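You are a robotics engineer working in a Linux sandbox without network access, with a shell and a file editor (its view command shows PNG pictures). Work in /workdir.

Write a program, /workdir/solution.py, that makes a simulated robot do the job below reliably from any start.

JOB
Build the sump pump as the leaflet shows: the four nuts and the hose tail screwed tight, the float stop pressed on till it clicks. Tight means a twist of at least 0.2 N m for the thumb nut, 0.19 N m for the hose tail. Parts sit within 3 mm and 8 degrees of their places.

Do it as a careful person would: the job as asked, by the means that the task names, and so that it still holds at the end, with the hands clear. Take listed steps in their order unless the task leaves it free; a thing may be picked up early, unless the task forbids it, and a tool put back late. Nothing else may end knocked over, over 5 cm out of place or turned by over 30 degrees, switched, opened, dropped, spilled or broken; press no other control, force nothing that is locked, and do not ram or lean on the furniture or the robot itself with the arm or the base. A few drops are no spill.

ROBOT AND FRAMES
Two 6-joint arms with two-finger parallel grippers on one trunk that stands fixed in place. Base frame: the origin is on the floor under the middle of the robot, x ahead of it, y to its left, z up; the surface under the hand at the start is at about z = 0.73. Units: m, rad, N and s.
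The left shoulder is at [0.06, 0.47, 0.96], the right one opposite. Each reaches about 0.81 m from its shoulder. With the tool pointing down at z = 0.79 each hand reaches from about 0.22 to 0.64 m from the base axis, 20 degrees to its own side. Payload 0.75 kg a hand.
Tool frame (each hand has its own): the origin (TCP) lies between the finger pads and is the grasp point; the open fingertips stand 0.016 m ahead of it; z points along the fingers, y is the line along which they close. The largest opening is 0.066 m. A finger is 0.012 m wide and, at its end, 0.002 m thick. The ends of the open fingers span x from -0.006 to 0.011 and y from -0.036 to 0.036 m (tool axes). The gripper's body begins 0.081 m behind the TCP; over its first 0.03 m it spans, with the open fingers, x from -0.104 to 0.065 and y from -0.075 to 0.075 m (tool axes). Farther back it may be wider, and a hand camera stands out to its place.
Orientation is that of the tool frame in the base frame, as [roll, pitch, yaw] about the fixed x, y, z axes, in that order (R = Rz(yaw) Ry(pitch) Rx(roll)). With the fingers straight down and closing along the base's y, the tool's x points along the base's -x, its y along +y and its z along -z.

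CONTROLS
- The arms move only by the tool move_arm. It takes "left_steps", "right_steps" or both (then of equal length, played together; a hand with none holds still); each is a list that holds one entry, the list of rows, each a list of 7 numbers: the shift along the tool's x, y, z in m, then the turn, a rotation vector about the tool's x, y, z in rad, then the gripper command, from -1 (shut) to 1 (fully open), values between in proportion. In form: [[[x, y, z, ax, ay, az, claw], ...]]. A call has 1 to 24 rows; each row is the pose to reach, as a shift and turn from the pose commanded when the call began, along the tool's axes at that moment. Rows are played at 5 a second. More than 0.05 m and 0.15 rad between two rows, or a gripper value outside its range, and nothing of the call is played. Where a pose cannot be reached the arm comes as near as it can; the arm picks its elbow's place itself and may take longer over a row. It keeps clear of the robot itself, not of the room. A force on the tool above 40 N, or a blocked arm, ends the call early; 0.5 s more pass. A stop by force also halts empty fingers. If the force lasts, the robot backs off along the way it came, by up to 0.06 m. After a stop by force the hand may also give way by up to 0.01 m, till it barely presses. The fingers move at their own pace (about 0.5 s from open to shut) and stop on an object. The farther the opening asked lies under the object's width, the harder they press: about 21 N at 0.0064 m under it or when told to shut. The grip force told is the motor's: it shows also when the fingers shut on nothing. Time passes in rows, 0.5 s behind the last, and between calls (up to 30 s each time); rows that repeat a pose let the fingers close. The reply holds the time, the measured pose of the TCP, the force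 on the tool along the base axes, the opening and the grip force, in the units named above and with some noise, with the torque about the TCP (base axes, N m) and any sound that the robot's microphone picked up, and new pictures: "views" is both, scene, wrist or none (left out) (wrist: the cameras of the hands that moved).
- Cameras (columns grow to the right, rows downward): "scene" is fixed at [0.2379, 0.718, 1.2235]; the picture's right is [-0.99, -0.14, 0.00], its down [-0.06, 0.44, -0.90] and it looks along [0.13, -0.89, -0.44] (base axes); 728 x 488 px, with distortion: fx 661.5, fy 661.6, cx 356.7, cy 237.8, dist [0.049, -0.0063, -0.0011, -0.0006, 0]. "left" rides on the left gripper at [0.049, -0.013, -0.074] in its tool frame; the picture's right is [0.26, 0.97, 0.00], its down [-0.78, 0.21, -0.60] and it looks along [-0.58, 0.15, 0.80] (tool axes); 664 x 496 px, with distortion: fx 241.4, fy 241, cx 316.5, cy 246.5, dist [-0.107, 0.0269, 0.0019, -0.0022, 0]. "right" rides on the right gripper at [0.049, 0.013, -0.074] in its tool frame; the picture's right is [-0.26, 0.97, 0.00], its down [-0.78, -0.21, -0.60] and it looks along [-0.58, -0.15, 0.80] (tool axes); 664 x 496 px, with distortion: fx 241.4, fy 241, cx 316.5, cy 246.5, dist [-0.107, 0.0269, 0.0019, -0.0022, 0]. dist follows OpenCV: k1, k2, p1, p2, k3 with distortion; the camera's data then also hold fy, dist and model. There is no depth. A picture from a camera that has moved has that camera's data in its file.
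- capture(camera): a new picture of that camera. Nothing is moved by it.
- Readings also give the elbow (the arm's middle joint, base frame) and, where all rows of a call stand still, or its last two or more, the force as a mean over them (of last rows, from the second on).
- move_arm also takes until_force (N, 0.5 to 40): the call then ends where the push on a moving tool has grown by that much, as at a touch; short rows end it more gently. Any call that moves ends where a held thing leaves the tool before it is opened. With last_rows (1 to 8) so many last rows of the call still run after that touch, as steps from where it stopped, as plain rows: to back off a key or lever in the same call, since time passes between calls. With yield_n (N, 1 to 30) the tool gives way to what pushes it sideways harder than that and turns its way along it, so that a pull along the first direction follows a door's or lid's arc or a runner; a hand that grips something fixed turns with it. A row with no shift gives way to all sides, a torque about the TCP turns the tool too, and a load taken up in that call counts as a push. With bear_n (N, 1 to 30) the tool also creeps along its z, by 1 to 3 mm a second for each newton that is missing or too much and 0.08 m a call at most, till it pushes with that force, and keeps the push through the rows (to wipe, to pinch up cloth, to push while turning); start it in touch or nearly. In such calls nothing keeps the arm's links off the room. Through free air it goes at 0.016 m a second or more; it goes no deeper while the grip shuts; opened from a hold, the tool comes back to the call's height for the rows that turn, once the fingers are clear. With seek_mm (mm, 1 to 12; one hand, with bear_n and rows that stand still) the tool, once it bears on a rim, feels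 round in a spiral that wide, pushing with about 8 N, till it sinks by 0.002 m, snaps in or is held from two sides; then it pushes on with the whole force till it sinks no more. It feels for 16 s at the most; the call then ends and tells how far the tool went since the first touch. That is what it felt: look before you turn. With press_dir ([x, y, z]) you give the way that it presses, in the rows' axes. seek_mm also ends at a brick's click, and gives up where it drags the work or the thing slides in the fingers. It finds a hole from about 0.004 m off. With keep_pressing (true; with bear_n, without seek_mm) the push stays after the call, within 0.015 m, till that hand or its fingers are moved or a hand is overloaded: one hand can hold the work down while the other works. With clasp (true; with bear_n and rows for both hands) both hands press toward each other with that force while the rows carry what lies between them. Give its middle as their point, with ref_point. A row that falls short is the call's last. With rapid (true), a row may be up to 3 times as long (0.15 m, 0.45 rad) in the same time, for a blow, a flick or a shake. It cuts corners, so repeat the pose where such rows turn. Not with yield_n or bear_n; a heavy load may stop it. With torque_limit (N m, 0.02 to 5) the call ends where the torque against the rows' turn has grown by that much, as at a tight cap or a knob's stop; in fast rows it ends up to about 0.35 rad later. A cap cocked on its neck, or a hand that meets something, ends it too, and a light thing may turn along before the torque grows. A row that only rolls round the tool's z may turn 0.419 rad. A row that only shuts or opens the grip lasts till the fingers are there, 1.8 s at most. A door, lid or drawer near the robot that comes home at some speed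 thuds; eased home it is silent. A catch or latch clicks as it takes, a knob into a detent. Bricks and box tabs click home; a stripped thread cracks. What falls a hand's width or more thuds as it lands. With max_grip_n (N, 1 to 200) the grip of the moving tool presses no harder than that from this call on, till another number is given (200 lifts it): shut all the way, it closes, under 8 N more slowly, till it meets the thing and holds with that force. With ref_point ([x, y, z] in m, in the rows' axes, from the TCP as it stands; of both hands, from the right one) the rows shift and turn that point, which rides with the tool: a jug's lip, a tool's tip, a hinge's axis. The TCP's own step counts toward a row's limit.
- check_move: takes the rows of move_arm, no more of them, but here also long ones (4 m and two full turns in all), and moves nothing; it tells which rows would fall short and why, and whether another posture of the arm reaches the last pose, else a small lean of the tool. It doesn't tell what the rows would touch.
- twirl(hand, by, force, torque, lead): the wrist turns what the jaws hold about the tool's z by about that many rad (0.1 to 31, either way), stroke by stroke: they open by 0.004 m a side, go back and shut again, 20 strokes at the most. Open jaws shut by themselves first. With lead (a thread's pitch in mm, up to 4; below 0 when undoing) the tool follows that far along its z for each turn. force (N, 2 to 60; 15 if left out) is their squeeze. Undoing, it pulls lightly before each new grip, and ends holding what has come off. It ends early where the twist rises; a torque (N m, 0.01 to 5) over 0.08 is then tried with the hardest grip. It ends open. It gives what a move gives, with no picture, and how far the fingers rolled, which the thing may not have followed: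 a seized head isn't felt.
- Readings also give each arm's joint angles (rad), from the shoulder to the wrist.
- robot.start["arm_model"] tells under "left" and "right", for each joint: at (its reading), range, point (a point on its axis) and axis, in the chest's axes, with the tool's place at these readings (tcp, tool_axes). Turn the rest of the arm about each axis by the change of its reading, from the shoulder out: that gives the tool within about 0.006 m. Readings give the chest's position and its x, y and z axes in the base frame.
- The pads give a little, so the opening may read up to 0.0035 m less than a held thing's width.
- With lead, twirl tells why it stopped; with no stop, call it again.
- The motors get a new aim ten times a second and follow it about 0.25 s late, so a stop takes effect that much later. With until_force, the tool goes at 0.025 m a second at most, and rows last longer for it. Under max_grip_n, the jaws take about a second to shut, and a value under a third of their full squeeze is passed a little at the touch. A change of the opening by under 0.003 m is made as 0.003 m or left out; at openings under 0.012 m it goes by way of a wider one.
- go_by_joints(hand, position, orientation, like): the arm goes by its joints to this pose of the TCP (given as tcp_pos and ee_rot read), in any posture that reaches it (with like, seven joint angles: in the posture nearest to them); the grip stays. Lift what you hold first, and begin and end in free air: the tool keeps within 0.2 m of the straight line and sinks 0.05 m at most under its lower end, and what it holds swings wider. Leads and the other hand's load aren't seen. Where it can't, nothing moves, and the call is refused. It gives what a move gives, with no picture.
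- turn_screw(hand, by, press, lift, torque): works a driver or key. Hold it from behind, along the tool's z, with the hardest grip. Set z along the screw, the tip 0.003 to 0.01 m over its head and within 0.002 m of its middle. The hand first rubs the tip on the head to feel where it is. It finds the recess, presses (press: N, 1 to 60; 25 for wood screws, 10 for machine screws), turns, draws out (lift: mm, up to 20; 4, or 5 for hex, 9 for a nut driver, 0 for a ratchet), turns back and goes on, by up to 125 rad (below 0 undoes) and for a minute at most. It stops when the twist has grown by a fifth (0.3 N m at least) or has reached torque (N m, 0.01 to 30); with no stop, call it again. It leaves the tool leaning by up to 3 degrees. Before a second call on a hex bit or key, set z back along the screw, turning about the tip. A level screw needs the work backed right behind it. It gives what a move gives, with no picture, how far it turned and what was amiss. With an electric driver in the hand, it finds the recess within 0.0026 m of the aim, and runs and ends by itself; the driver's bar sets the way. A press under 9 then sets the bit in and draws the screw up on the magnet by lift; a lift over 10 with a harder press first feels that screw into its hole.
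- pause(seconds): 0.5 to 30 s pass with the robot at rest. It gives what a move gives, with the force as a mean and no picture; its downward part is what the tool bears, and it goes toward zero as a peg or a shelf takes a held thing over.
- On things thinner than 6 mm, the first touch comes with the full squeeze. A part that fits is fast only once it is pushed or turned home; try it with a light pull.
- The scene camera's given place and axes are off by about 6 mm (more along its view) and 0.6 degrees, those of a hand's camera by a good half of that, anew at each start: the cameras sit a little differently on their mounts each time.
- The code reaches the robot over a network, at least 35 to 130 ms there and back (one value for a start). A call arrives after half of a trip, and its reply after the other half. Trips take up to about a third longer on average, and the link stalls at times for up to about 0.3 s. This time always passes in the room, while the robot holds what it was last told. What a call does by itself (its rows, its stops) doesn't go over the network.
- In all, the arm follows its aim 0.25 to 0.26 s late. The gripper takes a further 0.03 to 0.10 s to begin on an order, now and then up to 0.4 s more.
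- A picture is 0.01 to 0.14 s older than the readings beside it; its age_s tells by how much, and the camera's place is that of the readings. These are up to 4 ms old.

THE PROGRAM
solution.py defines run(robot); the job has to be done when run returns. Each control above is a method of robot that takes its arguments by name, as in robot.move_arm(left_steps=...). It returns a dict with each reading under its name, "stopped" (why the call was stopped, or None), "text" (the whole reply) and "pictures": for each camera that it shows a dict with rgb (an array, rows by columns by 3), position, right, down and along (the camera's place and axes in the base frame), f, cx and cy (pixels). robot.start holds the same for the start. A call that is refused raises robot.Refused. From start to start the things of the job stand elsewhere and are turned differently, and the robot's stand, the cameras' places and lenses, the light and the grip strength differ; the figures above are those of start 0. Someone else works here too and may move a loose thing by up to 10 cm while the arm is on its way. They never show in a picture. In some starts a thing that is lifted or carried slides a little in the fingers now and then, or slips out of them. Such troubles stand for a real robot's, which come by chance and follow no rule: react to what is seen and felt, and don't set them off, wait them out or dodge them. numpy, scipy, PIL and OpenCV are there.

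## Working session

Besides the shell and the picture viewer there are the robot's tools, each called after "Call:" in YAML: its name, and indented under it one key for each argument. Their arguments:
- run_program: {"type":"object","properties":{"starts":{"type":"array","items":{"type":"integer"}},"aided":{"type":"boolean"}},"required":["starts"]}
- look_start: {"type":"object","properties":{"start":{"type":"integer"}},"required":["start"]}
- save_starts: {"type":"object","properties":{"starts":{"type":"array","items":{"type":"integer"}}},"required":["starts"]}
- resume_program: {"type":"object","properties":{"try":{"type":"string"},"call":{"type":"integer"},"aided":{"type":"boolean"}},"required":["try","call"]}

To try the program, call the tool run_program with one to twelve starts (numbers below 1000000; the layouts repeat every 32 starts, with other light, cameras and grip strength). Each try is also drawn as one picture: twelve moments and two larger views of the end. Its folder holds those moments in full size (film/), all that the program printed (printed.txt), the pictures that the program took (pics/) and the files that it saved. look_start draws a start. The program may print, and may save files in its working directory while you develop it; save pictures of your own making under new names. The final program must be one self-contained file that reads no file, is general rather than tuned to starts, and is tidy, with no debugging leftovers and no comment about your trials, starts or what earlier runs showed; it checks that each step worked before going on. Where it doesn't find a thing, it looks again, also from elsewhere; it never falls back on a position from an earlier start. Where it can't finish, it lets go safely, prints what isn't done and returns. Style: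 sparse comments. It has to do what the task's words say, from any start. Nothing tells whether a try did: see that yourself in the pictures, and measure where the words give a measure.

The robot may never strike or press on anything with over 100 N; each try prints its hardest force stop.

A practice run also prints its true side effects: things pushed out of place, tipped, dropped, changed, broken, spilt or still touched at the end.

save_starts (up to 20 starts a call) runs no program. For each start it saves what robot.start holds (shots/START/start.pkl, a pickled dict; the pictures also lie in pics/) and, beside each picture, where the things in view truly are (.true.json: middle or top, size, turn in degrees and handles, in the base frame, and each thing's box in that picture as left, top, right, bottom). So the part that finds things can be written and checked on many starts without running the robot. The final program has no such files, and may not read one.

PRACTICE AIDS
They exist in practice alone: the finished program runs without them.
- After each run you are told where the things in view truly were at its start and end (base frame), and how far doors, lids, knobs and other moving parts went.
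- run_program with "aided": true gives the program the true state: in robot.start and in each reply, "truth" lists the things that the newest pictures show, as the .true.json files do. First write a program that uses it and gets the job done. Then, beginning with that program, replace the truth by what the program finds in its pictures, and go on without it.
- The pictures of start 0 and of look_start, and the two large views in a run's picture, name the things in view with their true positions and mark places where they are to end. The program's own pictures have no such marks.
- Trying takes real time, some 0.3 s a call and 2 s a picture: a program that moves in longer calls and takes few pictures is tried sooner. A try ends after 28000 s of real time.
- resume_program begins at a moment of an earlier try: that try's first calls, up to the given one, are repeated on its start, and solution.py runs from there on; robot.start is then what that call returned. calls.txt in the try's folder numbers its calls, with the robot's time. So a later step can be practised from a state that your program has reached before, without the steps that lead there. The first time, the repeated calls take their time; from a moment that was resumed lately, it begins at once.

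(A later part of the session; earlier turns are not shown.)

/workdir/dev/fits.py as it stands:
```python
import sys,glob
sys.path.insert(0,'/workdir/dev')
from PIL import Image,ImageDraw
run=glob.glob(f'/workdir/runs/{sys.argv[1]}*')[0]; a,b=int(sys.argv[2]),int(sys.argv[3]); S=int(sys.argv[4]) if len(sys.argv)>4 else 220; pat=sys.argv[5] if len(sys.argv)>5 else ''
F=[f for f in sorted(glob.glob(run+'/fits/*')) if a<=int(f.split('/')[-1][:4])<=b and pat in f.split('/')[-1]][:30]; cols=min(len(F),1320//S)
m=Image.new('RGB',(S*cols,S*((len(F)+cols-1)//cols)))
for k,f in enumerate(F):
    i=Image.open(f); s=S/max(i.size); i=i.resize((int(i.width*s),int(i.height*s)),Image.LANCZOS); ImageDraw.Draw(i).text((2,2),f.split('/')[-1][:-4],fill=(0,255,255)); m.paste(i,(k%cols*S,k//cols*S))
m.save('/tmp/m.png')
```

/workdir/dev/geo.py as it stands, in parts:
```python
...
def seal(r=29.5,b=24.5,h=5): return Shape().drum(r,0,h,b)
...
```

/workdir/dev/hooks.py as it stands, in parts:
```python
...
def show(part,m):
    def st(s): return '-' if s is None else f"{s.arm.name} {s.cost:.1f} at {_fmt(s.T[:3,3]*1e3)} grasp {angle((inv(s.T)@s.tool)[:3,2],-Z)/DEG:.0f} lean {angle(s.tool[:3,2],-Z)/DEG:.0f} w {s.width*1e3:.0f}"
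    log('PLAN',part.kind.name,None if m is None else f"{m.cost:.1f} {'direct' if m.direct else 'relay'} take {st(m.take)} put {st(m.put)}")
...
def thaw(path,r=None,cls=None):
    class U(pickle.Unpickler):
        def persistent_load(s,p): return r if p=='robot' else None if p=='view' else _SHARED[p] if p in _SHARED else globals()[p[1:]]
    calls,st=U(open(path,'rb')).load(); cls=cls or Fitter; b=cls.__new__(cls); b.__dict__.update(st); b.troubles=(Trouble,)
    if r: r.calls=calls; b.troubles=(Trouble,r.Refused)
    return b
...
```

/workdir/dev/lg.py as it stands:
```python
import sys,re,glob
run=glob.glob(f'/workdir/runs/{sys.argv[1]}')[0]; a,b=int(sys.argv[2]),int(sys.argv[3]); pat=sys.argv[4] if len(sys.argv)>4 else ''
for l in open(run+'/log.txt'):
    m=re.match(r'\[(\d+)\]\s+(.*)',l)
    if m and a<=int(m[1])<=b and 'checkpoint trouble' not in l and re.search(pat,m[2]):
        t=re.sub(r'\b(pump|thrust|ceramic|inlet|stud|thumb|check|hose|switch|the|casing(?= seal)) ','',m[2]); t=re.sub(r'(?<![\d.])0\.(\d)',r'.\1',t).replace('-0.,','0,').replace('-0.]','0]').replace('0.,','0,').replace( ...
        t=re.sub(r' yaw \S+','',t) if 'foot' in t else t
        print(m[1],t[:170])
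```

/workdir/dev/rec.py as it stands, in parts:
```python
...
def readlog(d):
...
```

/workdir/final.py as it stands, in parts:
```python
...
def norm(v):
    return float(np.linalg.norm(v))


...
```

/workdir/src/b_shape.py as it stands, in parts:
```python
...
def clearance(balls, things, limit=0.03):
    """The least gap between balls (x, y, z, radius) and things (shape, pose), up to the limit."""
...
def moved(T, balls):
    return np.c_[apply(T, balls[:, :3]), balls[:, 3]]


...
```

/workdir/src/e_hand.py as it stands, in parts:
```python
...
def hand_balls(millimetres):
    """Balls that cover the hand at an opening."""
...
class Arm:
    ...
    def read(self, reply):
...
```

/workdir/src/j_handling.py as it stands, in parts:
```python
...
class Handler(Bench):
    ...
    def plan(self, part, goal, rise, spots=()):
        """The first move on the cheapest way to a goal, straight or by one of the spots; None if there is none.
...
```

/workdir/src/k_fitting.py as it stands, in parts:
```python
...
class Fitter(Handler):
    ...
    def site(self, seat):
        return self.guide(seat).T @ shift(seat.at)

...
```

```bash
cd /workdir; export OMP_NUM_THREADS=1 OPENBLAS_NUM_THREADS=1; python3 dev/lg.py 043_start69 125 176 | grep -v "see foot" | cut -c1-150; cat > /tmp/r2.py <<'E'
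exec(open('/workdir/dev/xarm.py').read())
L=readlog('/workdir/runs/043_start69')
for k in range(134,174):
    r=L[k][2]
    if 'right_tcp_pos' in r: print(k,L[k][0],np.array(r['right_tcp_pos'])*1e3,r['right_wrist_force'],r['right_grip_width'],[(t['centre'],t['tilt']) for t in r.get('truth') or [] if t['name'] in('casing seal',)])
E
python3 /tmp/r2.py | cut -c1-150 | sed -n '1,12p;30,40p'; python3 dev/fits.py 043_start69 130 176 300 bush
```

```text
125 lower 2.82 [.8,-.4,4.8] [-4.8,-2.3,1.5]
126 lower -2.18 [-.2,-.5,.1] [-.5,-1.2,5.4]
127 lower -5.00 [.9,-.7,-.5] [-6.5,-5.6,8.4]
128 see screen .72 215 col .99 [-.3,0,.1] [.5,.7,0.] e -1.3,-.7,-1.4 tilt .7/0
128 left -4.93 [.6,-.7,-.4] [.4,.4,.1]
133 see screen .80 180 col .99 [.5,-.5,-.2] [.6,.5,0] e -1.8,-.7,-.7 tilt 1.1/0
133 CHECK screen True [.5,-.5,-.2] [.6,.5,0]
133 checkpoint 01screen call 133 t 235.70 real 384 cpu 43
133 PLAN bush 1.4 direct take right 1.2 at [599.1,-328.1,741.1] grasp 0 lean 0 w 17 put right .2 at [451.5,-180.8,770.2] grasp 0 lean 0 w 17
135 see bush .66 50 col .98 [.5,-.5,-1.] [0,-.1,0.] e -1.4,.4,-1.4 tilt .1/0
138 see bush .56 73 col .98 [0,0,.2] [.5,.5,0.] e -1.4,.4,-1.2 tilt .6/0
144 TROUBLE something is in way of fingers at bush
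144 PLAN bush 1.8 direct take right 1.5 at [599.6,-327.6,740.3] grasp 0 lean 1 w 17 put right .3 at [451.5,-180.8,770.2] grasp 0 lean 0 w 17
147 see bush .71 50 col .98 [2.,-.5,-2.3] [.1,0,0] e -1.9,-1.6,-3.5 tilt .5/0
149 see bush .75 72 col .91 [.1,-.2,.2] [.1,.2,0.] e -2.1,-1.7,-3.3 tilt .3/0
155 TROUBLE something is in way of fingers at bush
155 PLAN bush 1.9 direct take right 1.6 at [598.9,-329.7,738.2] grasp 0 lean 0 w 17 put right .3 at [451.5,-180.8,770.2] grasp 0 lean 0 w 17
157 see bush .72 50 col .98 [.1,-.3,-.9] [.1,.1,0] e -2.4,-1.8,-4.2 tilt .2/0
159 see bush .75 73 col .92 [.2,.3,.9] [.3,.1,0] e -2.2,-2.1,-3.3 tilt .2/0
165 TROUBLE something is in way of fingers at bush
165 PLAN bush 1.9 direct take right 1.7 at [598.8,-330.1,738.2] grasp 0 lean 0 w 17 put right .2 at [451.5,-180.8,770.2] grasp 0 lean 0 w 17
167 see bush .75 50 col .98 [-.4,1.,-1.] [0,-.1,0.] e -1.2,-1.7,-4.4 tilt .3/0
169 see bush .77 72 col .88 [.4,-.7,.9] [.1,.1,0.] e -1.9,-2.1,-3.5 tilt .4/0
172 at [.6,.4,-1.]
173 grip 15.60 16.80 33.30
175 see bush .69 52 col .89 [-.4,-.3,.5] [-.7,.8,0] e -1.1,-1.9,-4.0 tilt .9/0
175 PLAN bush .9 direct take - put right .9 at [451.5,-180.8,770.2] grasp 1 lean 1 w 16
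134 move_arm [ 601.3 -329.3  826.8] [0.6, -0.4, 0.1] 0.0307 [([0.593, -0.33, 0.754], 0)]
136 move_arm [ 601.6 -328.   783.6] [-0.7, 0.3, 0.5] 0.0307 [([0.593, -0.33, 0.754], 0)]
137 move_arm [ 602.5 -326.4  783.6] [3.6, 0.0, -0.2] 0.0307 [([0.593, -0.33, 0.754], 0)]
139 move_arm [ 607.2 -326.7  772.7] [-5.1, -2.2, 8.6] 0.0307 [([0.597, -0.33, 0.766], 27)]
140 move_arm [ 608.1 -326.5  772.1] [-1.2, -1.2, 8.6] 0.0307 [([0.597, -0.33, 0.766], 27)]
141 move_arm [ 608.5 -326.4  772.2] [-3.3, -0.4, 2.0] 0.0307 [([0.598, -0.329, 0.766], 28)]
142 move_arm [ 608.5 -326.4  772.2] [-2.5, -0.6, 0.0] 0.0307 [([0.598, -0.329, 0.766], 27)]
143 move_arm [ 608.8 -326.6  789.3] [2.1, -0.1, -1.0] 0.0307 [([0.593, -0.329, 0.754], 0)]
144 move_arm [ 608.4 -326.7  823.4] [1.0, 0.1, -1.0] 0.0307 [([0.593, -0.329, 0.754], 0)]
145 move_arm [ 601.2 -329.1  827. ] [4.7, 0.0, -0.4] 0.0307 [([0.593, -0.329, 0.754], 0)]
146 move_arm [ 600.3 -329.2  828. ] [5.8, 1.3, -0.7] 0.0307 [([0.593, -0.329, 0.754], 0)]
148 move_arm [ 602.1 -333.7  783.4] [0.5, 0.8, 0.7] 0.0307 [([0.593, -0.329, 0.754], 0)]
171 move_arm [ 602.1 -334.2  762. ] [-1.9, -0.1, 5.0] 0.0304 [([0.599, -0.329, 0.757], 7)]
172 move_arm [ 601.9 -333.8  761.4] [-3.1, -0.3, 2.6] 0.0304 [([0.599, -0.329, 0.757], 6)]
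173 move_arm [ 600.6 -333.8  759.1] [-2.5, -1.8, 3.7] 0.0156 [([0.599, -0.329, 0.754], 0)]
```

View /tmp/m.png

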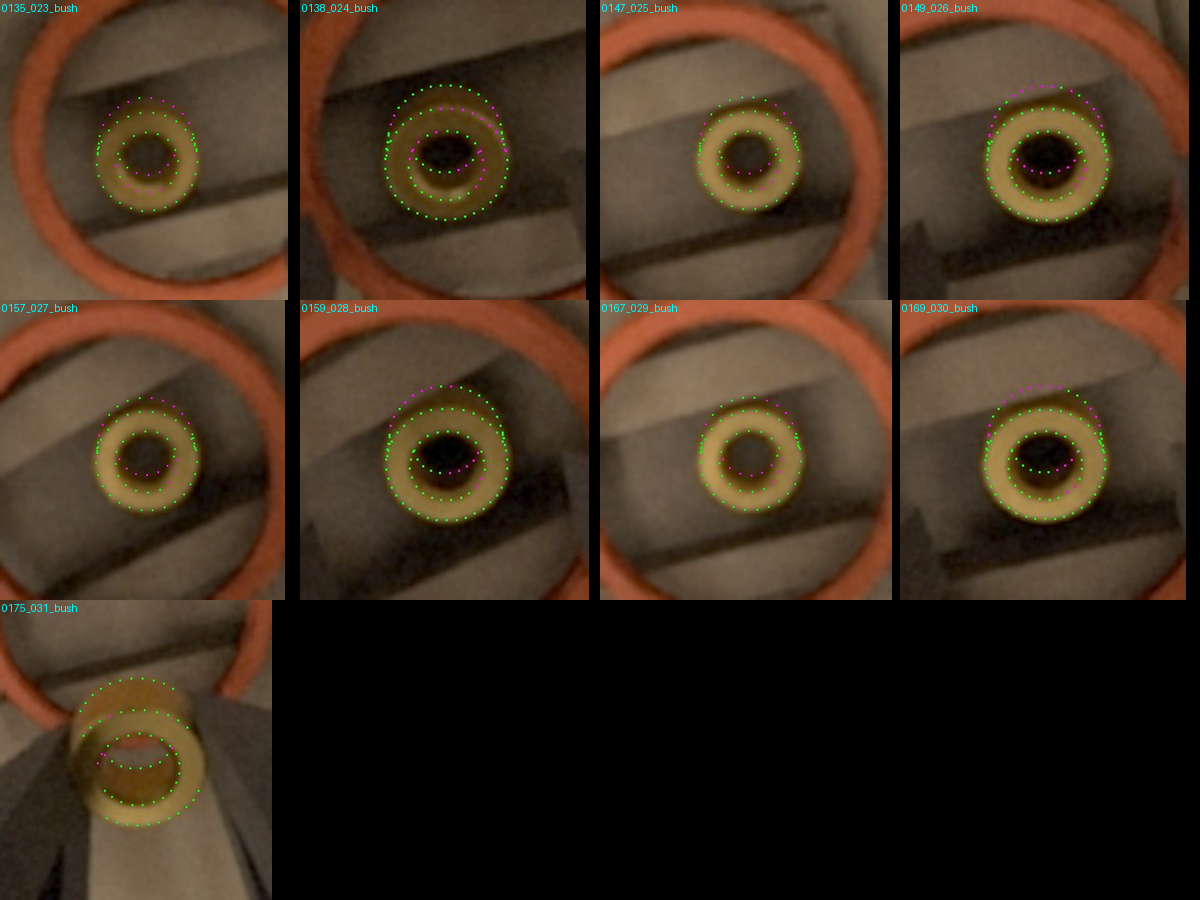

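```bash
cd /workdir; export OMP_NUM_THREADS=1 OPENBLAS_NUM_THREADS=1; python3 dev/lg.py 043_start69 0 70 found | grep -E "seal|bush"; cat > /tmp/r3.py <<'E'
exec(open('/workdir/dev/xarm.py').read())
b=thaw('/workdir/runs/043_start69/ck_01screen.pkl'); part=next(p for p in b.parts if p.kind is BUSH); seal=next(p for p in b.parts if p.kind is SEAL)
print(part.T[:3,3]*1e3,seal.T[:3,3]*1e3)
seat=b.seats[2]; m=b.plan(part,b.site(seat),.075); show(part,m); t=m.take; print(t.opening,t.tool)
for o in (31,25,21):
    B=moved(t.tool,hand_balls(o)); print(o,[round(clearance(B,[th])*1e3,1) for th in [seal.body]+[r for r in b.racks if norm(r[1][:3,3]-seal.T[:3,3])<.01]])
E
python3 /tmp/r3.py; python3 dev/lg.py 043_start82 986 1206 'PLAN|found|TROU|grip' | cut -c1-190;  python3 dev/lg.py 043_start88 125 192 'PLAN|found|TROU|grip' | cut -c1-190; python3 dev/lg.py 043_start94 949 1000 'PLAN|found|TROU|grip' | cut -c1-190
```

```text
55 found seal .78 [590.8,-329.9,753.9] .06 False e -2.2,.1,-.1 tilt .1/0
55 found bush .61 [599.1,-328.1,745.6] .08 False e -1.9,-.1,-.4 tilt .1/0
[ 599.08 -328.14  741.1 ] [ 590.8  -329.94  751.37]
PLAN thrust bush 1.4 direct take right 1.2 at [599.1,-328.1,741.1] grasp 0 lean 0 w 17 put right 0.2 at [451.5,-180.8,770.2] grasp 0 lean 0 w 17
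0.0308 [[-0.   -1.   -0.    0.6 ]
 [-1.   -0.    0.   -0.33]
 [-0.    0.   -1.    0.76]
 [ 0.    0.    0.    1.  ]]
31 [np.float64(-0.2), np.float64(2.9)]
25 [np.float64(-0.6), np.float64(2.9)]
21 [np.float64(0.2), np.float64(2.9)]
991 found valve .75 [231.5,219.3,735.6] 104.63 True e -1.5,3.3,-1.4 tilt 104.6/99
991 PLAN valve None
995 found tail .71 [290.2,136.3,763.2] .07 True 
995 PLAN tail 14.5 relay take left .0 at [290.2,136.3,739.2] grasp 0 lean 0 w 41 put left .0 at [475.6,99.8,742.] grasp 0 lean 0 w 41
1004 grip 41.00 41.00 33.00
1006 PLAN tail 14.5 relay take - put left .0 at [475.6,99.8,742.] grasp 1 lean 1 w 41
1018 PLAN valve None
1018 TROUBLE no way was found to move valve
1022 found valve .71 [231.6,220,735.5] 105.06 True e -1.4,4.0,-1.5 tilt 105.1/99
1022 PLAN valve None
1022 TROUBLE no way was found to move valve
1026 found valve .74 [231.9,219.5,735.4] 105.49 True e -1.1,3.5,-1.6 tilt 105.5/99
1026 PLAN valve None
1026 TROUBLE no way was found to move valve
1030 found valve .73 [231.7,219.5,735.5] 105.54 True e -1.3,3.5,-1.5 tilt 105.5/99
1030 PLAN valve None
1030 TROUBLE no way was found to move valve
1034 found valve .74 [231.8,219.6,735.6] 105.60 True e -1.2,3.6,-1.4 tilt 105.6/99
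1034 PLAN valve None
1034 TROUBLE no way was found to move valve
1083 found valve .74 [231.6,219.7,735.] 104.93 True e -1.4,3.7,-2.0 tilt 104.9/99
1083 PLAN valve None
1083 TROUBLE no way was found to move valve
1133 found valve .74 [231.3,219.3,735.] 103.72 True e -1.7,3.3,-2.0 tilt 103.7/99
1133 PLAN valve 10.8 relay take left 2.6 at [247.6,217.7,739.] grasp 110 lean 6 w 10 put left .2 at [397.9,202.1,751.7] grasp 110 lean 20 w 10
1145 grip 8.60 9.60 32.60
1147 PLAN valve 5.7 relay take - put left .3 at [355.9,207.2,751.7] grasp 110 lean 20 w 9
1164 found valve .68 [360.3,188.6,754.7] 89.53 True e -2.7,2.6,5.7 tilt 89.5/99
1164 PLAN valve 3.3 direct take right .8 at [361.6,205.5,754.6] grasp 48 lean 44 w 10 put right 1.3 at [400,-167.9,791.7] grasp 48 lean 48 w 10
1179 grip 8.60 9.60 32.90
1181 PLAN valve 1.4 direct take - put right 1.4 at [400,-167.9,791.7] grasp 48 lean 47 w 9
1206 PLAN tail 2.2 direct take right .7 at [476.4,99.6,743.1] grasp 36 lean 36 w 23 put right .1 at [401.1,-169.2,810.5] grasp 36 lean 36 w 23
153 found bush .63 [350.3,-166.5,737.6] 90.89 True e -2.7,-.5,-.4 tilt 90.9/90
153 PLAN bush None
153 PLAN nut 14.7 relay take right .0 at [375.,-88.1,741.2] grasp 0 lean 0 w 26 put right .0 at [440.2,-148.8,742.] grasp 0 lean 0 w 26
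162 grip 24.50 25.50 33.00
164 PLAN nut 14.6 relay take - put right .0 at [440.2,-148.8,742.] grasp 0 lean 0 w 24
176 PLAN bush None
176 TROUBLE no way was found to move bush
180 found bush .65 [350.5,-166.5,737.8] 91.48 True e -2.5,-.5,-.2 tilt 91.5/90
180 PLAN bush 4.8 direct take right 2.0 at [355.,-166.6,737.9] grasp 48 lean 43 w 17 put right 1.6 at [474.4,16.2,771.8] grasp 48 lean 48 w 17
188 grip 15.70 16.80 32.90
190 PLAN bush 1.3 direct take - put right 1.3 at [474.4,16.2,771.8] grasp 51 lean 51 w 16
954 found valve .77 [235.6,70.2,735.5] 103.86 True e 4.6,-.8,-1.5 tilt 103.9/99
954 PLAN valve 9.1 relay take right 1.2 at [252.,70.4,739.5] grasp 110 lean 6 w 10 put right .2 at [532.3,-406.7,751.7] grasp 110 lean 20 w 10
965 grip 8.70 9.60 32.70
967 PLAN valve 6.3 relay take - put right .2 at [532.3,-406.7,751.7] grasp 110 lean 20 w 9
985 found valve .70 [541.3,-422.4,745.3] 99.42 True e .3,-2.4,-3.7 tilt 99.4/99
985 PLAN valve None
985 TROUBLE no way was found to move valve
989 found valve .74 [541.2,-422.1,748.2] 103.02 True e .2,-2.1,-.8 tilt 103.0/99
989 PLAN valve 4.1 direct take right 1.6 at [541.,-405.6,752.] grasp 48 lean 55 w 10 put right 1.3 at [399.5,-211.9,792.] grasp 48 lean 48 w 10
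999 grip 8.70 9.60 32.60
```

```bash
cd /workdir; ls; wc -l src/*; cat src/a_geom.py src/d_kin.py src/e_hand.py
```

```text
dev
final.py
old
pics
runs
shots
solution.py
src
start0
tools_truth.py
   101 src/a_geom.py
   194 src/b_shape.py
   184 src/c_vision.py
    49 src/d_kin.py
   293 src/e_hand.py
   139 src/f_parts.py
   271 src/g_find.py
    77 src/h_foot.py
   237 src/i_bench.py
   268 src/j_handling.py
   383 src/k_fitting.py
  2196 total
import collections
import copy
import functools
import itertools

import cv2
import numpy as np
from scipy import ndimage
from scipy.optimize import least_squares
from scipy.spatial.transform import Rotation

MM = 0.001
DEG = np.pi / 180
X, Y, Z = np.eye(3)


class Trouble(Exception):
    """A step did not work as planned."""


# ---------------------------------------------------------------- geometry

def unit(v):
    v = np.asarray(v, float)
    return v / np.maximum(np.linalg.norm(v, axis=-1, keepdims=True), 1e-12)


def norm(v):
    return float(np.linalg.norm(v))


def rot(v):
    return cv2.Rodrigues(np.asarray(v, float).reshape(3))[0]


def rotvec(R):
    return Rotation.from_matrix(R).as_rotvec()


def pose(R=np.eye(3), p=(0, 0, 0)):
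    T = np.eye(4)
    T[:3, :3], T[:3, 3] = R, p
    return T


def inv(T):
    return pose(T[:3, :3].T, -T[:3, :3].T @ T[:3, 3])


def apply(T, P):
    return np.asarray(P) @ T[:3, :3].T + T[:3, 3]


def shift(v):
    return pose(p=v)


def turn(v, about=(0, 0, 0)):
    R = rot(v)
    return pose(R, about - R @ about)


def lifted(T, height):
    return shift(Z * height) @ T


def step(x):
    return pose(rot(x[3:]), x[:3])


def gap(A, B):
    """The step, in A's axes, that leads from pose A to pose B."""
    D = inv(A) @ B
    return np.r_[D[:3, 3], rotvec(D[:3, :3])]


def swing(a, b):
    """The shortest rotation vector that takes direction a to direction b."""
    c = np.cross(a, b)
    if norm(c) < 1e-9 and np.dot(a, b) < 0:
        return np.pi * unit(np.cross(a, [0.6, 0.48, 0.64]))
    return unit(c) * np.arctan2(norm(c), np.dot(a, b))


def angle(a, b):
    return norm(swing(a, b))


def heading(v):
    return np.arctan2(v[1], v[0])


def level(T, z):
    return pose(rot(Z * heading(T[:3, 0])), [*T[:2, 3], z])


def doubt(sigma, T=np.eye(4)):
    """The covariance of a pose T whose six freedoms stray by sigma in the frame that it is given in."""
    R = T[:3, :3].T
    A = np.block([[R, R @ np.cross(T[:3, 3], np.eye(3))], [0 * R, R]]) * sigma
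    return A @ A.T


# ---------------------------------------------------------------- kinematics

UPPER, CRANK, FORE, HAND = 0.30585, 0.19596, 0.3, 0.1997
LOW = np.array([-2.98, -1.74, CRANK + 0.27, -2.98, 0.25, -2.98])
HIGH = np.array([2.98, 1.2217, 3.03, 2.98, 2.12, 2.98])
SPARE = np.array([0.05, 0.02, 0.13, 0.1, 0.05, 0.1])
DOWN = np.diag([-1.0, 1, -1])


def links(shoulder, q):
    """The tool's pose, and a point on each joint's axis with that axis."""
    R0 = rot(Z * q[0])
    R2 = R0 @ rot(Y * (q[1] + q[2]))
    R3 = R2 @ rot(Z * q[3])
    R5 = R3 @ rot(Y * q[4]) @ rot(Z * q[5])
    elbow = shoulder + UPPER * R0 @ [np.sin(q[1] + CRANK), 0, np.cos(q[1] + CRANK)]
    wrist = elbow + FORE * R2[:, 2]
    points = np.array([shoulder, shoulder, elbow, wrist, wrist, wrist])
    axes = np.array([Z, R0[:, 1], R0[:, 1], R2[:, 2], R3[:, 1], R5[:, 2]])
    return pose(R5, wrist + HAND * R5[:, 2]), points, axes


def jacobian(shoulder, q, point):
    _, points, axes = links(shoulder, q)
    return np.c_[np.cross(axes, point - points), axes].T


def solve(shoulder, T):
    """The joint angles for tool poses, elbow up; NaN where the arm is too short."""
    x, y, z = np.moveaxis(T[..., :3, 3] - HAND * T[..., :3, 2] - shoulder, -1, 0)
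    c = (x * x + y * y + z * z - UPPER ** 2 - FORE ** 2) / (2 * UPPER * FORE)
    yaw, bend = np.arctan2(y, x), np.arccos(np.where(abs(c) < 1, c, np.nan))
    lean = np.arctan2(np.hypot(x, y), z) - np.arctan2(FORE * np.sin(bend), UPPER + FORE * c)
    cy, sy, cp, sp = np.cos(yaw), np.sin(yaw), np.cos(lean + bend), np.sin(lean + bend)
    forearm = np.stack([cy * cp, sy * cp, -sp, -sy, cy, 0 * c, cy * sp, sy * sp, cp], -1)
    M = forearm.reshape(*np.shape(c), 3, 3) @ T[..., :3, :3]
    return np.stack([yaw, lean - CRANK, bend + CRANK, np.arctan2(M[..., 1, 2], M[..., 0, 2]),
                     np.arccos(np.clip(M[..., 2, 2], -1, 1)), np.arctan2(M[..., 2, 1], -M[..., 2, 0])], -1)


def strain(shoulder, T, spare=0):
    """How awkward tool poses are; infinite near a joint's limit, a straight elbow or a straight wrist."""
    q = solve(shoulder, T)
    inside = ((q > LOW + spare * SPARE) & (q < HIGH - spare * SPARE)).all(-1)
    _, _, elbow, twist, wrist, roll = np.moveaxis(abs(q), -1, 0)
    cost = 2 * np.maximum(0, 0.8 - elbow) + 0.15 * twist + np.maximum(0, 0.5 - wrist)
    return np.where(inside, cost + 0.05 * roll + 0.4 * np.maximum(0, roll - 2.2), np.inf)


# ---------------------------------------------------------------- the hand

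OPEN = 0.0661
TIP, EYE = np.array([2.7, 0, 16.2]) * MM, np.array([49, 0, -74]) * MM
PITCH = np.array([0, 1, 1, 0, 1, 0], bool)
# Cross-sections of a finger: z, x from, x to, y from, y to (mm, y counted from the pad).
FINGER = np.array([(16.2, -2.3, 7.7, 0, 1.8), (-25, -15.7, 16.4, 3.5, 18.5), (-38, -22, 19, 4.5, 23),
                   (-50, -28, 29, 5, 24), (-62, -29, 30, 6, 25), (-72, -22, 23, 7, 25)])


def finger_corners(section, width, side):
    z, x0, x1, y0, y1 = section
    return np.array([(x, side * (width / MM / 2 + y), z) for x, y in ((x0, y0), (x1, y0), (x1, y1), (x0, y1))]) * MM


def finger_edges(width):
    shape = Shape()
    for side in (1, -1):
        tip, root = (finger_corners(s, width, side) / MM for s in FINGER[:2])
        shape.line(tip[0], tip[1], 4).line(tip[0], root[0]).line(tip[2], root[2])
    return shape


def finger_section(z):
    return [np.interp(-z, -FINGER[:, 0], v) for v in FINGER.T]


def finger_depth(view, tool, width):
    """For each pixel the depth at which it meets a finger, rather too near than too far."""
    depth, slices = np.full(view.free.shape, 9.0, np.float32), []
    levels = np.r_[np.linspace(16.2, -25, 10), -31, -38, -44, -50, -56, -62, -72]
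    for side, pair in itertools.product((1, -1), zip(levels, levels[1:])):
        P = np.vstack([finger_corners(finger_section(z), width, side) for z in pair])
        P = P[:, None, None] + np.linspace(0, 1, 4)[:, None] * (P[None, :, None] - P[:, None, None])
        Q = apply(inv(view.T) @ tool, P.reshape(-1, 3))
        slices.append((Q[:, 2].min(), cv2.convexHull(np.round(np.clip(view.lens(Q), -2000, 2000)).astype(np.int32))))
    for near, hull in sorted(slices, key=lambda s: -s[0]):
        cv2.fillConvexPoly(depth, hull, near)
    depth[-45:] = 0
    return cv2.erode(depth, np.ones((5, 5), np.uint8)).astype(np.float16)


@functools.cache
def hand_balls(millimetres):
    """Balls that cover the hand at an opening."""
    balls = []
    for z, side in itertools.product((16.2, 12, 8, 3, -2, -8, -15, -23, -31, -39, -48, -58, -70), (1, -1)):
        c = finger_corners(finger_section(z), millimetres * MM, side)
        for a, b in zip(c, np.roll(c, 1, 0)):
            n = int(norm(b - a) / (0.004 + (16 - z) * 8e-5)) + 1
            balls += [(*(a + (b - a) * k / n) / MM, 0) for k in range(n)]
    balls += [(x, y, -95, 15) for x in (-11, 11) for y in range(-64, 65, 16)]
    balls += [(0, 0, z, 33) for z in range(-115, -230, -20)]
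    balls += [(x, y, -84, 14) for x in (32, 52) for y in (-13, 13)]
    balls += [(x, y, z, 18) for x, z in ((-50, -122), (-72, -118), (-92, -104), (-95, -125)) for y in (-14, 14)]
    return np.array(balls) * MM


def ahead(P):
    """Which points, given in the tool's frame, the hand's camera has in view in front of the fingers."""
    x, y, z = np.moveaxis(P - EYE, -1, 0)
    return (x > -0.48 * z) & (x < 0.15 * z) & (abs(y) < 1.1 * z)


def upward(T):
    return T[:3, 2] if T[2, 2] > 0.9 else Z


class Arm:
    """One arm. Poses are true poses: joint offsets and the camera's mount are corrected, friction is led."""

    def __init__(self, robot, name):
        self.robot, self.name = robot, name
        start, side = robot.start, 1 if name == 'left' else -1
        self.shoulder = np.array(start['chest position']) + (0.06, 0.47 * side, 0)
        self.signs = np.array([-side, 1, 1, -side, 1, -side])
        self.offsets = np.zeros(6)
        # Where each joint rests beside its command after a move backward and after a move forward.
        self.lag = np.array([[6, 33, 17, 3, 3, 6], [-6, 8, 1, -3, -1, -6]]) * 1e-3
        self.way = np.ones(6, int)
        self.opening, self.load, self.heard, self.wood = OPEN, None, '', None
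        self.read(start)
        self.command, self.synced = self.T, False
        self.mount = self.named_mount = inv(self.T) @ View(start['pictures'][name]).T
        self.fingers = 0.7

    @property
    def q(self):
        return self.reading + self.offsets

    @property
    def T(self):
        return links(self.shoulder, self.q)[0]

    def read(self, reply):
        q = np.array(reply[self.name + '_joint angles'])[[0, 1, 3, 4, 5, 6]] * self.signs
        T = links(self.shoulder, q)[0]
        R = Rotation.from_euler('xyz', reply[self.name + '_ee_rot']).as_matrix()
        weight = np.array([6.0] * 3 + [1.2] * 3)
        J = jacobian(self.shoulder, q, T[:3, 3]) * weight[:, None]
        error = np.r_[reply[self.name + '_tcp_pos'] - T[:3, 3], rotvec(R @ T[:3, :3].T)] * weight
        self.reading = self.aim = q + np.linalg.solve(J.T @ J + np.eye(6), J.T @ error)
        self.width, self.moment = reply[self.name + '_grip_width'], np.array(reply[self.name + '_moment'])
        self.heard += str(reply.get('heard', ''))
        self.reply = reply  #D

    def sync(self):
        """Make the commanded pose known by naming it outright."""
        T = links(self.shoulder, np.clip(self.reading - self.lag.mean(0), LOW, HIGH - 0.01))[0]
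        self.read(self.robot.go_by_joints(hand=self.name, position=T[:3, 3].tolist(),
                                          orientation=Rotation.from_matrix(T[:3, :3]).as_euler('xyz').tolist()))
        self.command, self.synced = T, True

    def send(self, poses, openings, **options):
        rows = [[*gap(self.command, T).tolist(), float(2 * w / OPEN - 1)] for T, w in zip(poses, openings)]
        reply = self.robot.move_arm(**{self.name + '_steps': [rows]}, **options)
        self.read(reply)
        self.command, self.opening = poses[-1], openings[-1]
        note(self, reply)  #D
        if reply['stopped'] or 'out of reach' in reply['text']:
            self.command, self.synced = links(self.shoulder, self.reading)[0], False
            raise Trouble(f"the {self.name} arm: {reply['stopped'] or 'out of reach'}")

    def drive(self, orders, openings, **options):
        """Command these joint angles one after the other, in rows that are short enough."""
        poses, widths = [self.command], []
        for order, width in zip(orders, np.broadcast_to(openings, len(orders))):
            order[1:3] = min(order[1], HIGH[1] - 0.003), max(order[2], CRANK + 0.15)
            last, x = poses[-1], gap(poses[-1], links(self.shoulder, order)[0])
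            n = int(max(norm(x[:3]) / 0.048, norm(x[3:]) / 0.145) / (3 if options.get('rapid') else 1)) + 1
            poses += [last @ step(x * k / n) for k in range(1, n + 1)]
            widths += [min(width, OPEN)] * n
        for k in range(0, len(widths), 24):
            self.send(poses[k + 1:k + 25], widths[k:k + 24], **options)

    def play(self, path, opening=None, touching=False):
        """Move through joint angles. In free air the friction is learnt anew."""
        if np.isnan(path[-1]).any():
            raise Trouble(f'the {self.name} arm cannot reach a pose')
        aim, orders, moving = self.aim, [], np.zeros(6, bool)
        for q in (q - self.offsets for q in path if not np.isnan(q).any()):
            far = abs(q - aim) > 0.0012
            self.way, aim, moving = np.where(far, q > aim, self.way), np.where(far, q, aim), moving | far
            orders.append(q - np.where(moving | touching & PITCH, self.lag[self.way, range(6)], self.lag.mean(0)))
        self.drive(orders, self.opening if opening is None else opening)
        if touching:
            self.aim = np.where(moving | PITCH, aim, self.aim)
        elif self.synced:
            error = np.clip(self.reading - q, -0.02, 0.02) * moving
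            self.lag[self.way, range(6)] += 0.35 * error
            self.lag[1 - self.way, range(6)] += 0.15 * error

    def roll(self, q, rolls, openings):
        """Roll the wrist briskly about joint angles q; the other joints are led back to q while the fingers are open."""
        far = abs(q - self.q) > 0.002
        self.way = np.where(far, q > self.q, self.way)
        lags = [np.where(far & (width > 0), self.lag[self.way, range(6)], self.lag.mean(0)) for width in openings]
        self.drive(q - self.offsets - lags + np.outer(rolls, np.eye(6)[5]), openings, rapid=True)

    def clasp(self, opening, **options):
        """Move only the fingers."""
        aim = self.aim
        self.send([self.command] * 2, [min(opening, OPEN)] * 2, **options)
        self.aim = aim

    def line(self, T, pace):
        start = self.T
        x = gap(start, T)
        n = int(max(norm(x[:3]) / pace, norm(x[3:]) / (4 * pace))) + 1
        return solve(self.shoulder, np.array([start @ step(x * k / n) for k in range(1, n + 1)]))

    def go(self, T, pace=0.02, **options):
        self.play(self.line(T, pace), **options)

    def rise(self, height, pace=0.007):
        """Go straight up, as far as the arm reaches."""
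        path = self.line(lifted(self.T, height), pace)
        path = path[np.cumprod(path[:, 2] > CRANK + 0.16) > 0]
        if len(path):
            self.play(path)

    def height(self, goal):
        """How far the load is above a pose."""
        return (self.T @ self.load.held - goal)[:3, 3] @ upward(goal)

    def over(self, goal, height):
        """The tool's pose that holds the load so far above a pose."""
        return shift(upward(goal) * height) @ goal @ inv(self.load.held)

    def settle(self, T, point=TIP, within=0.0005, tries=3, pace=0.006):
        """Go to a pose and correct until a point of the hand is there; False if the hand is held up above it."""
        lag = self.lag.copy()
        for k in range(tries + 3):
            self.go(T, pace)
            error = apply(self.T, point) - apply(T, point)
            if k and error[2] > max(0.005, 0.85 * above):
                self.lag = lag
                return False
            if norm(error * (1, 1, 0.4)) < (within if k < tries - 1 else max(2 * within, 0.0015)):
                break
            above = error[2]
        return True

    def balls(self):
        """Balls that cover the hand and what it holds."""
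        if self.load:
            return np.vstack([hand_balls(int(self.width / MM)), skin_balls(self.load.kind.shape, self.load.held)])
        return hand_balls(round(self.opening / MM))

    def route(self, goal, things, margin=0.015):
        """A way for the joints that keeps the hand off the things, over higher and higher detours."""
        balls, ends = self.balls(), (self.q, goal)

        def room(q):
            return clearance(moved(links(self.shoulder, q)[0], balls), things, margin)

        def raised(q, height):
            T = lifted(links(self.shoulder, q)[0], height)
            inward = unit((self.shoulder - T[:3, 3]) * (1, 1, 0))
            for back in np.arange(0, 0.2, 0.005):
                if strain(self.shoulder, shift(inward * back) @ T) < np.inf:
                    return solve(self.shoulder, shift(inward * back) @ T)
            return q

        spots = [(links(self.shoulder, q)[0][:3, 3], room(q) - 0.003) for q in ends]
        top = max(p[2] for p, _ in spots)
        best = (-np.inf, None)
        for height in (None, 0, 0.02, 0.05, 0.08, 0.12, 0.17):
            stops = [] if height is None else [raised(q, top + height - p[2]) for q, (p, _) in zip(ends, spots)]
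            stops, path = [ends[0], *stops, ends[1]], []
            for a, b in zip(stops, stops[1:]):
                x = gap(links(self.shoulder, a)[0], links(self.shoulder, b)[0])
                n = int(max(norm(x[:3]) / 0.012, abs(b - a).max() / 0.06)) + 1
                path += [a + (b - a) * k / n for k in range(1, n + 1)]
            worst = 0
            for q in path:
                p = links(self.shoulder, q)[0][:3, 3]
                need = min(margin, *(gap0 + 0.15 * norm(p - p0) for p0, gap0 in spots))
                worst = min(worst, room(q) - need)
                if worst < best[0]:
                    break
            best = max(best, (worst, path), key=lambda b: b[0])
            if worst == 0:
                break
        if best[0] < -0.01:
            raise Trouble(f'the {self.name} arm finds no free way')
        return best[1]

    def travel(self, T, things, opening=None):
        goal = solve(self.shoulder, T)
        if np.isnan(goal).any():
            raise Trouble(f'the {self.name} arm cannot reach a pose')
        if not self.synced:
            self.sync()
        self.opening = max(self.opening, opening or 0)
        path = self.route(goal, things)
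        n = len(path)
        self.play([path[k] for k in range(n) if k < 1 or k >= n - 2 or (n - k) % 2 == 0] + path[-1:], opening)

    def viewpoint(self, point, things, distance, along=-Z, spins=range(0, 360, 20)):
        """The handiest tool pose that shows a point above the fingers from about this direction, or None."""
        ray = self.mount[:3, :3] @ unit([0, -0.5, 1])
        out = unit((point - self.shoulder) * (1, 1, 0))
        q0, options = self.q, []
        for lean, spin in itertools.product((0, 0.15, 0.3, 0.5, 0.75, 1.1), spins):
            v = unit(along + lean * out)
            R = rot(v * spin * DEG) @ rot(swing(-Z, v)) @ rot(Z * heading(out)) @ DOWN @ rot(swing(ray, Z))
            T = pose(R, point - v * distance - R @ self.mount[:3, 3])
            if strain(self.shoulder, T) < np.inf:
                q = solve(self.shoulder, T)
                options.append((5 * lean + 0.3 * abs(q - q0).max() + 0.3 * abs(q[3]), T))
        for _, T in sorted(options, key=lambda o: o[0]):
            if clearance(moved(T, self.balls()), things) > 0.015:
                return T

    def picture(self):
        view = View(self.robot.capture(camera=self.name)['pictures'][self.name], self.T @ self.mount)
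        view.arm, view.reading, view.width = self, self.reading, self.width
        view.free = finger_depth(view, self.T, self.width)
        return view

    def find_fingers(self, view):
        """Correct the camera's mount by where the fingertips show, if they show better than before."""
        bare = copy.copy(view)
        bare.T, bare.free = self.named_mount, np.full_like(view.free, 9)
        shape, sigma = finger_edges(view.width), [0.005] * 3 + [0.004] * 3
        best = max((fit([bare], shape, shift(d), sigma, (8, 5, 3, 2, 1, 1), np.eye(4))
                    for d in itertools.product((-0.005, 0, 0.005), repeat=3)), key=lambda f: f.score)
        log('fingers', self.name, best.score, best.T[:3, 3] / MM)  #D
        if best.score > self.fingers:
            self.mount, self.fingers = inv(best.T) @ self.named_mount, best.score
```

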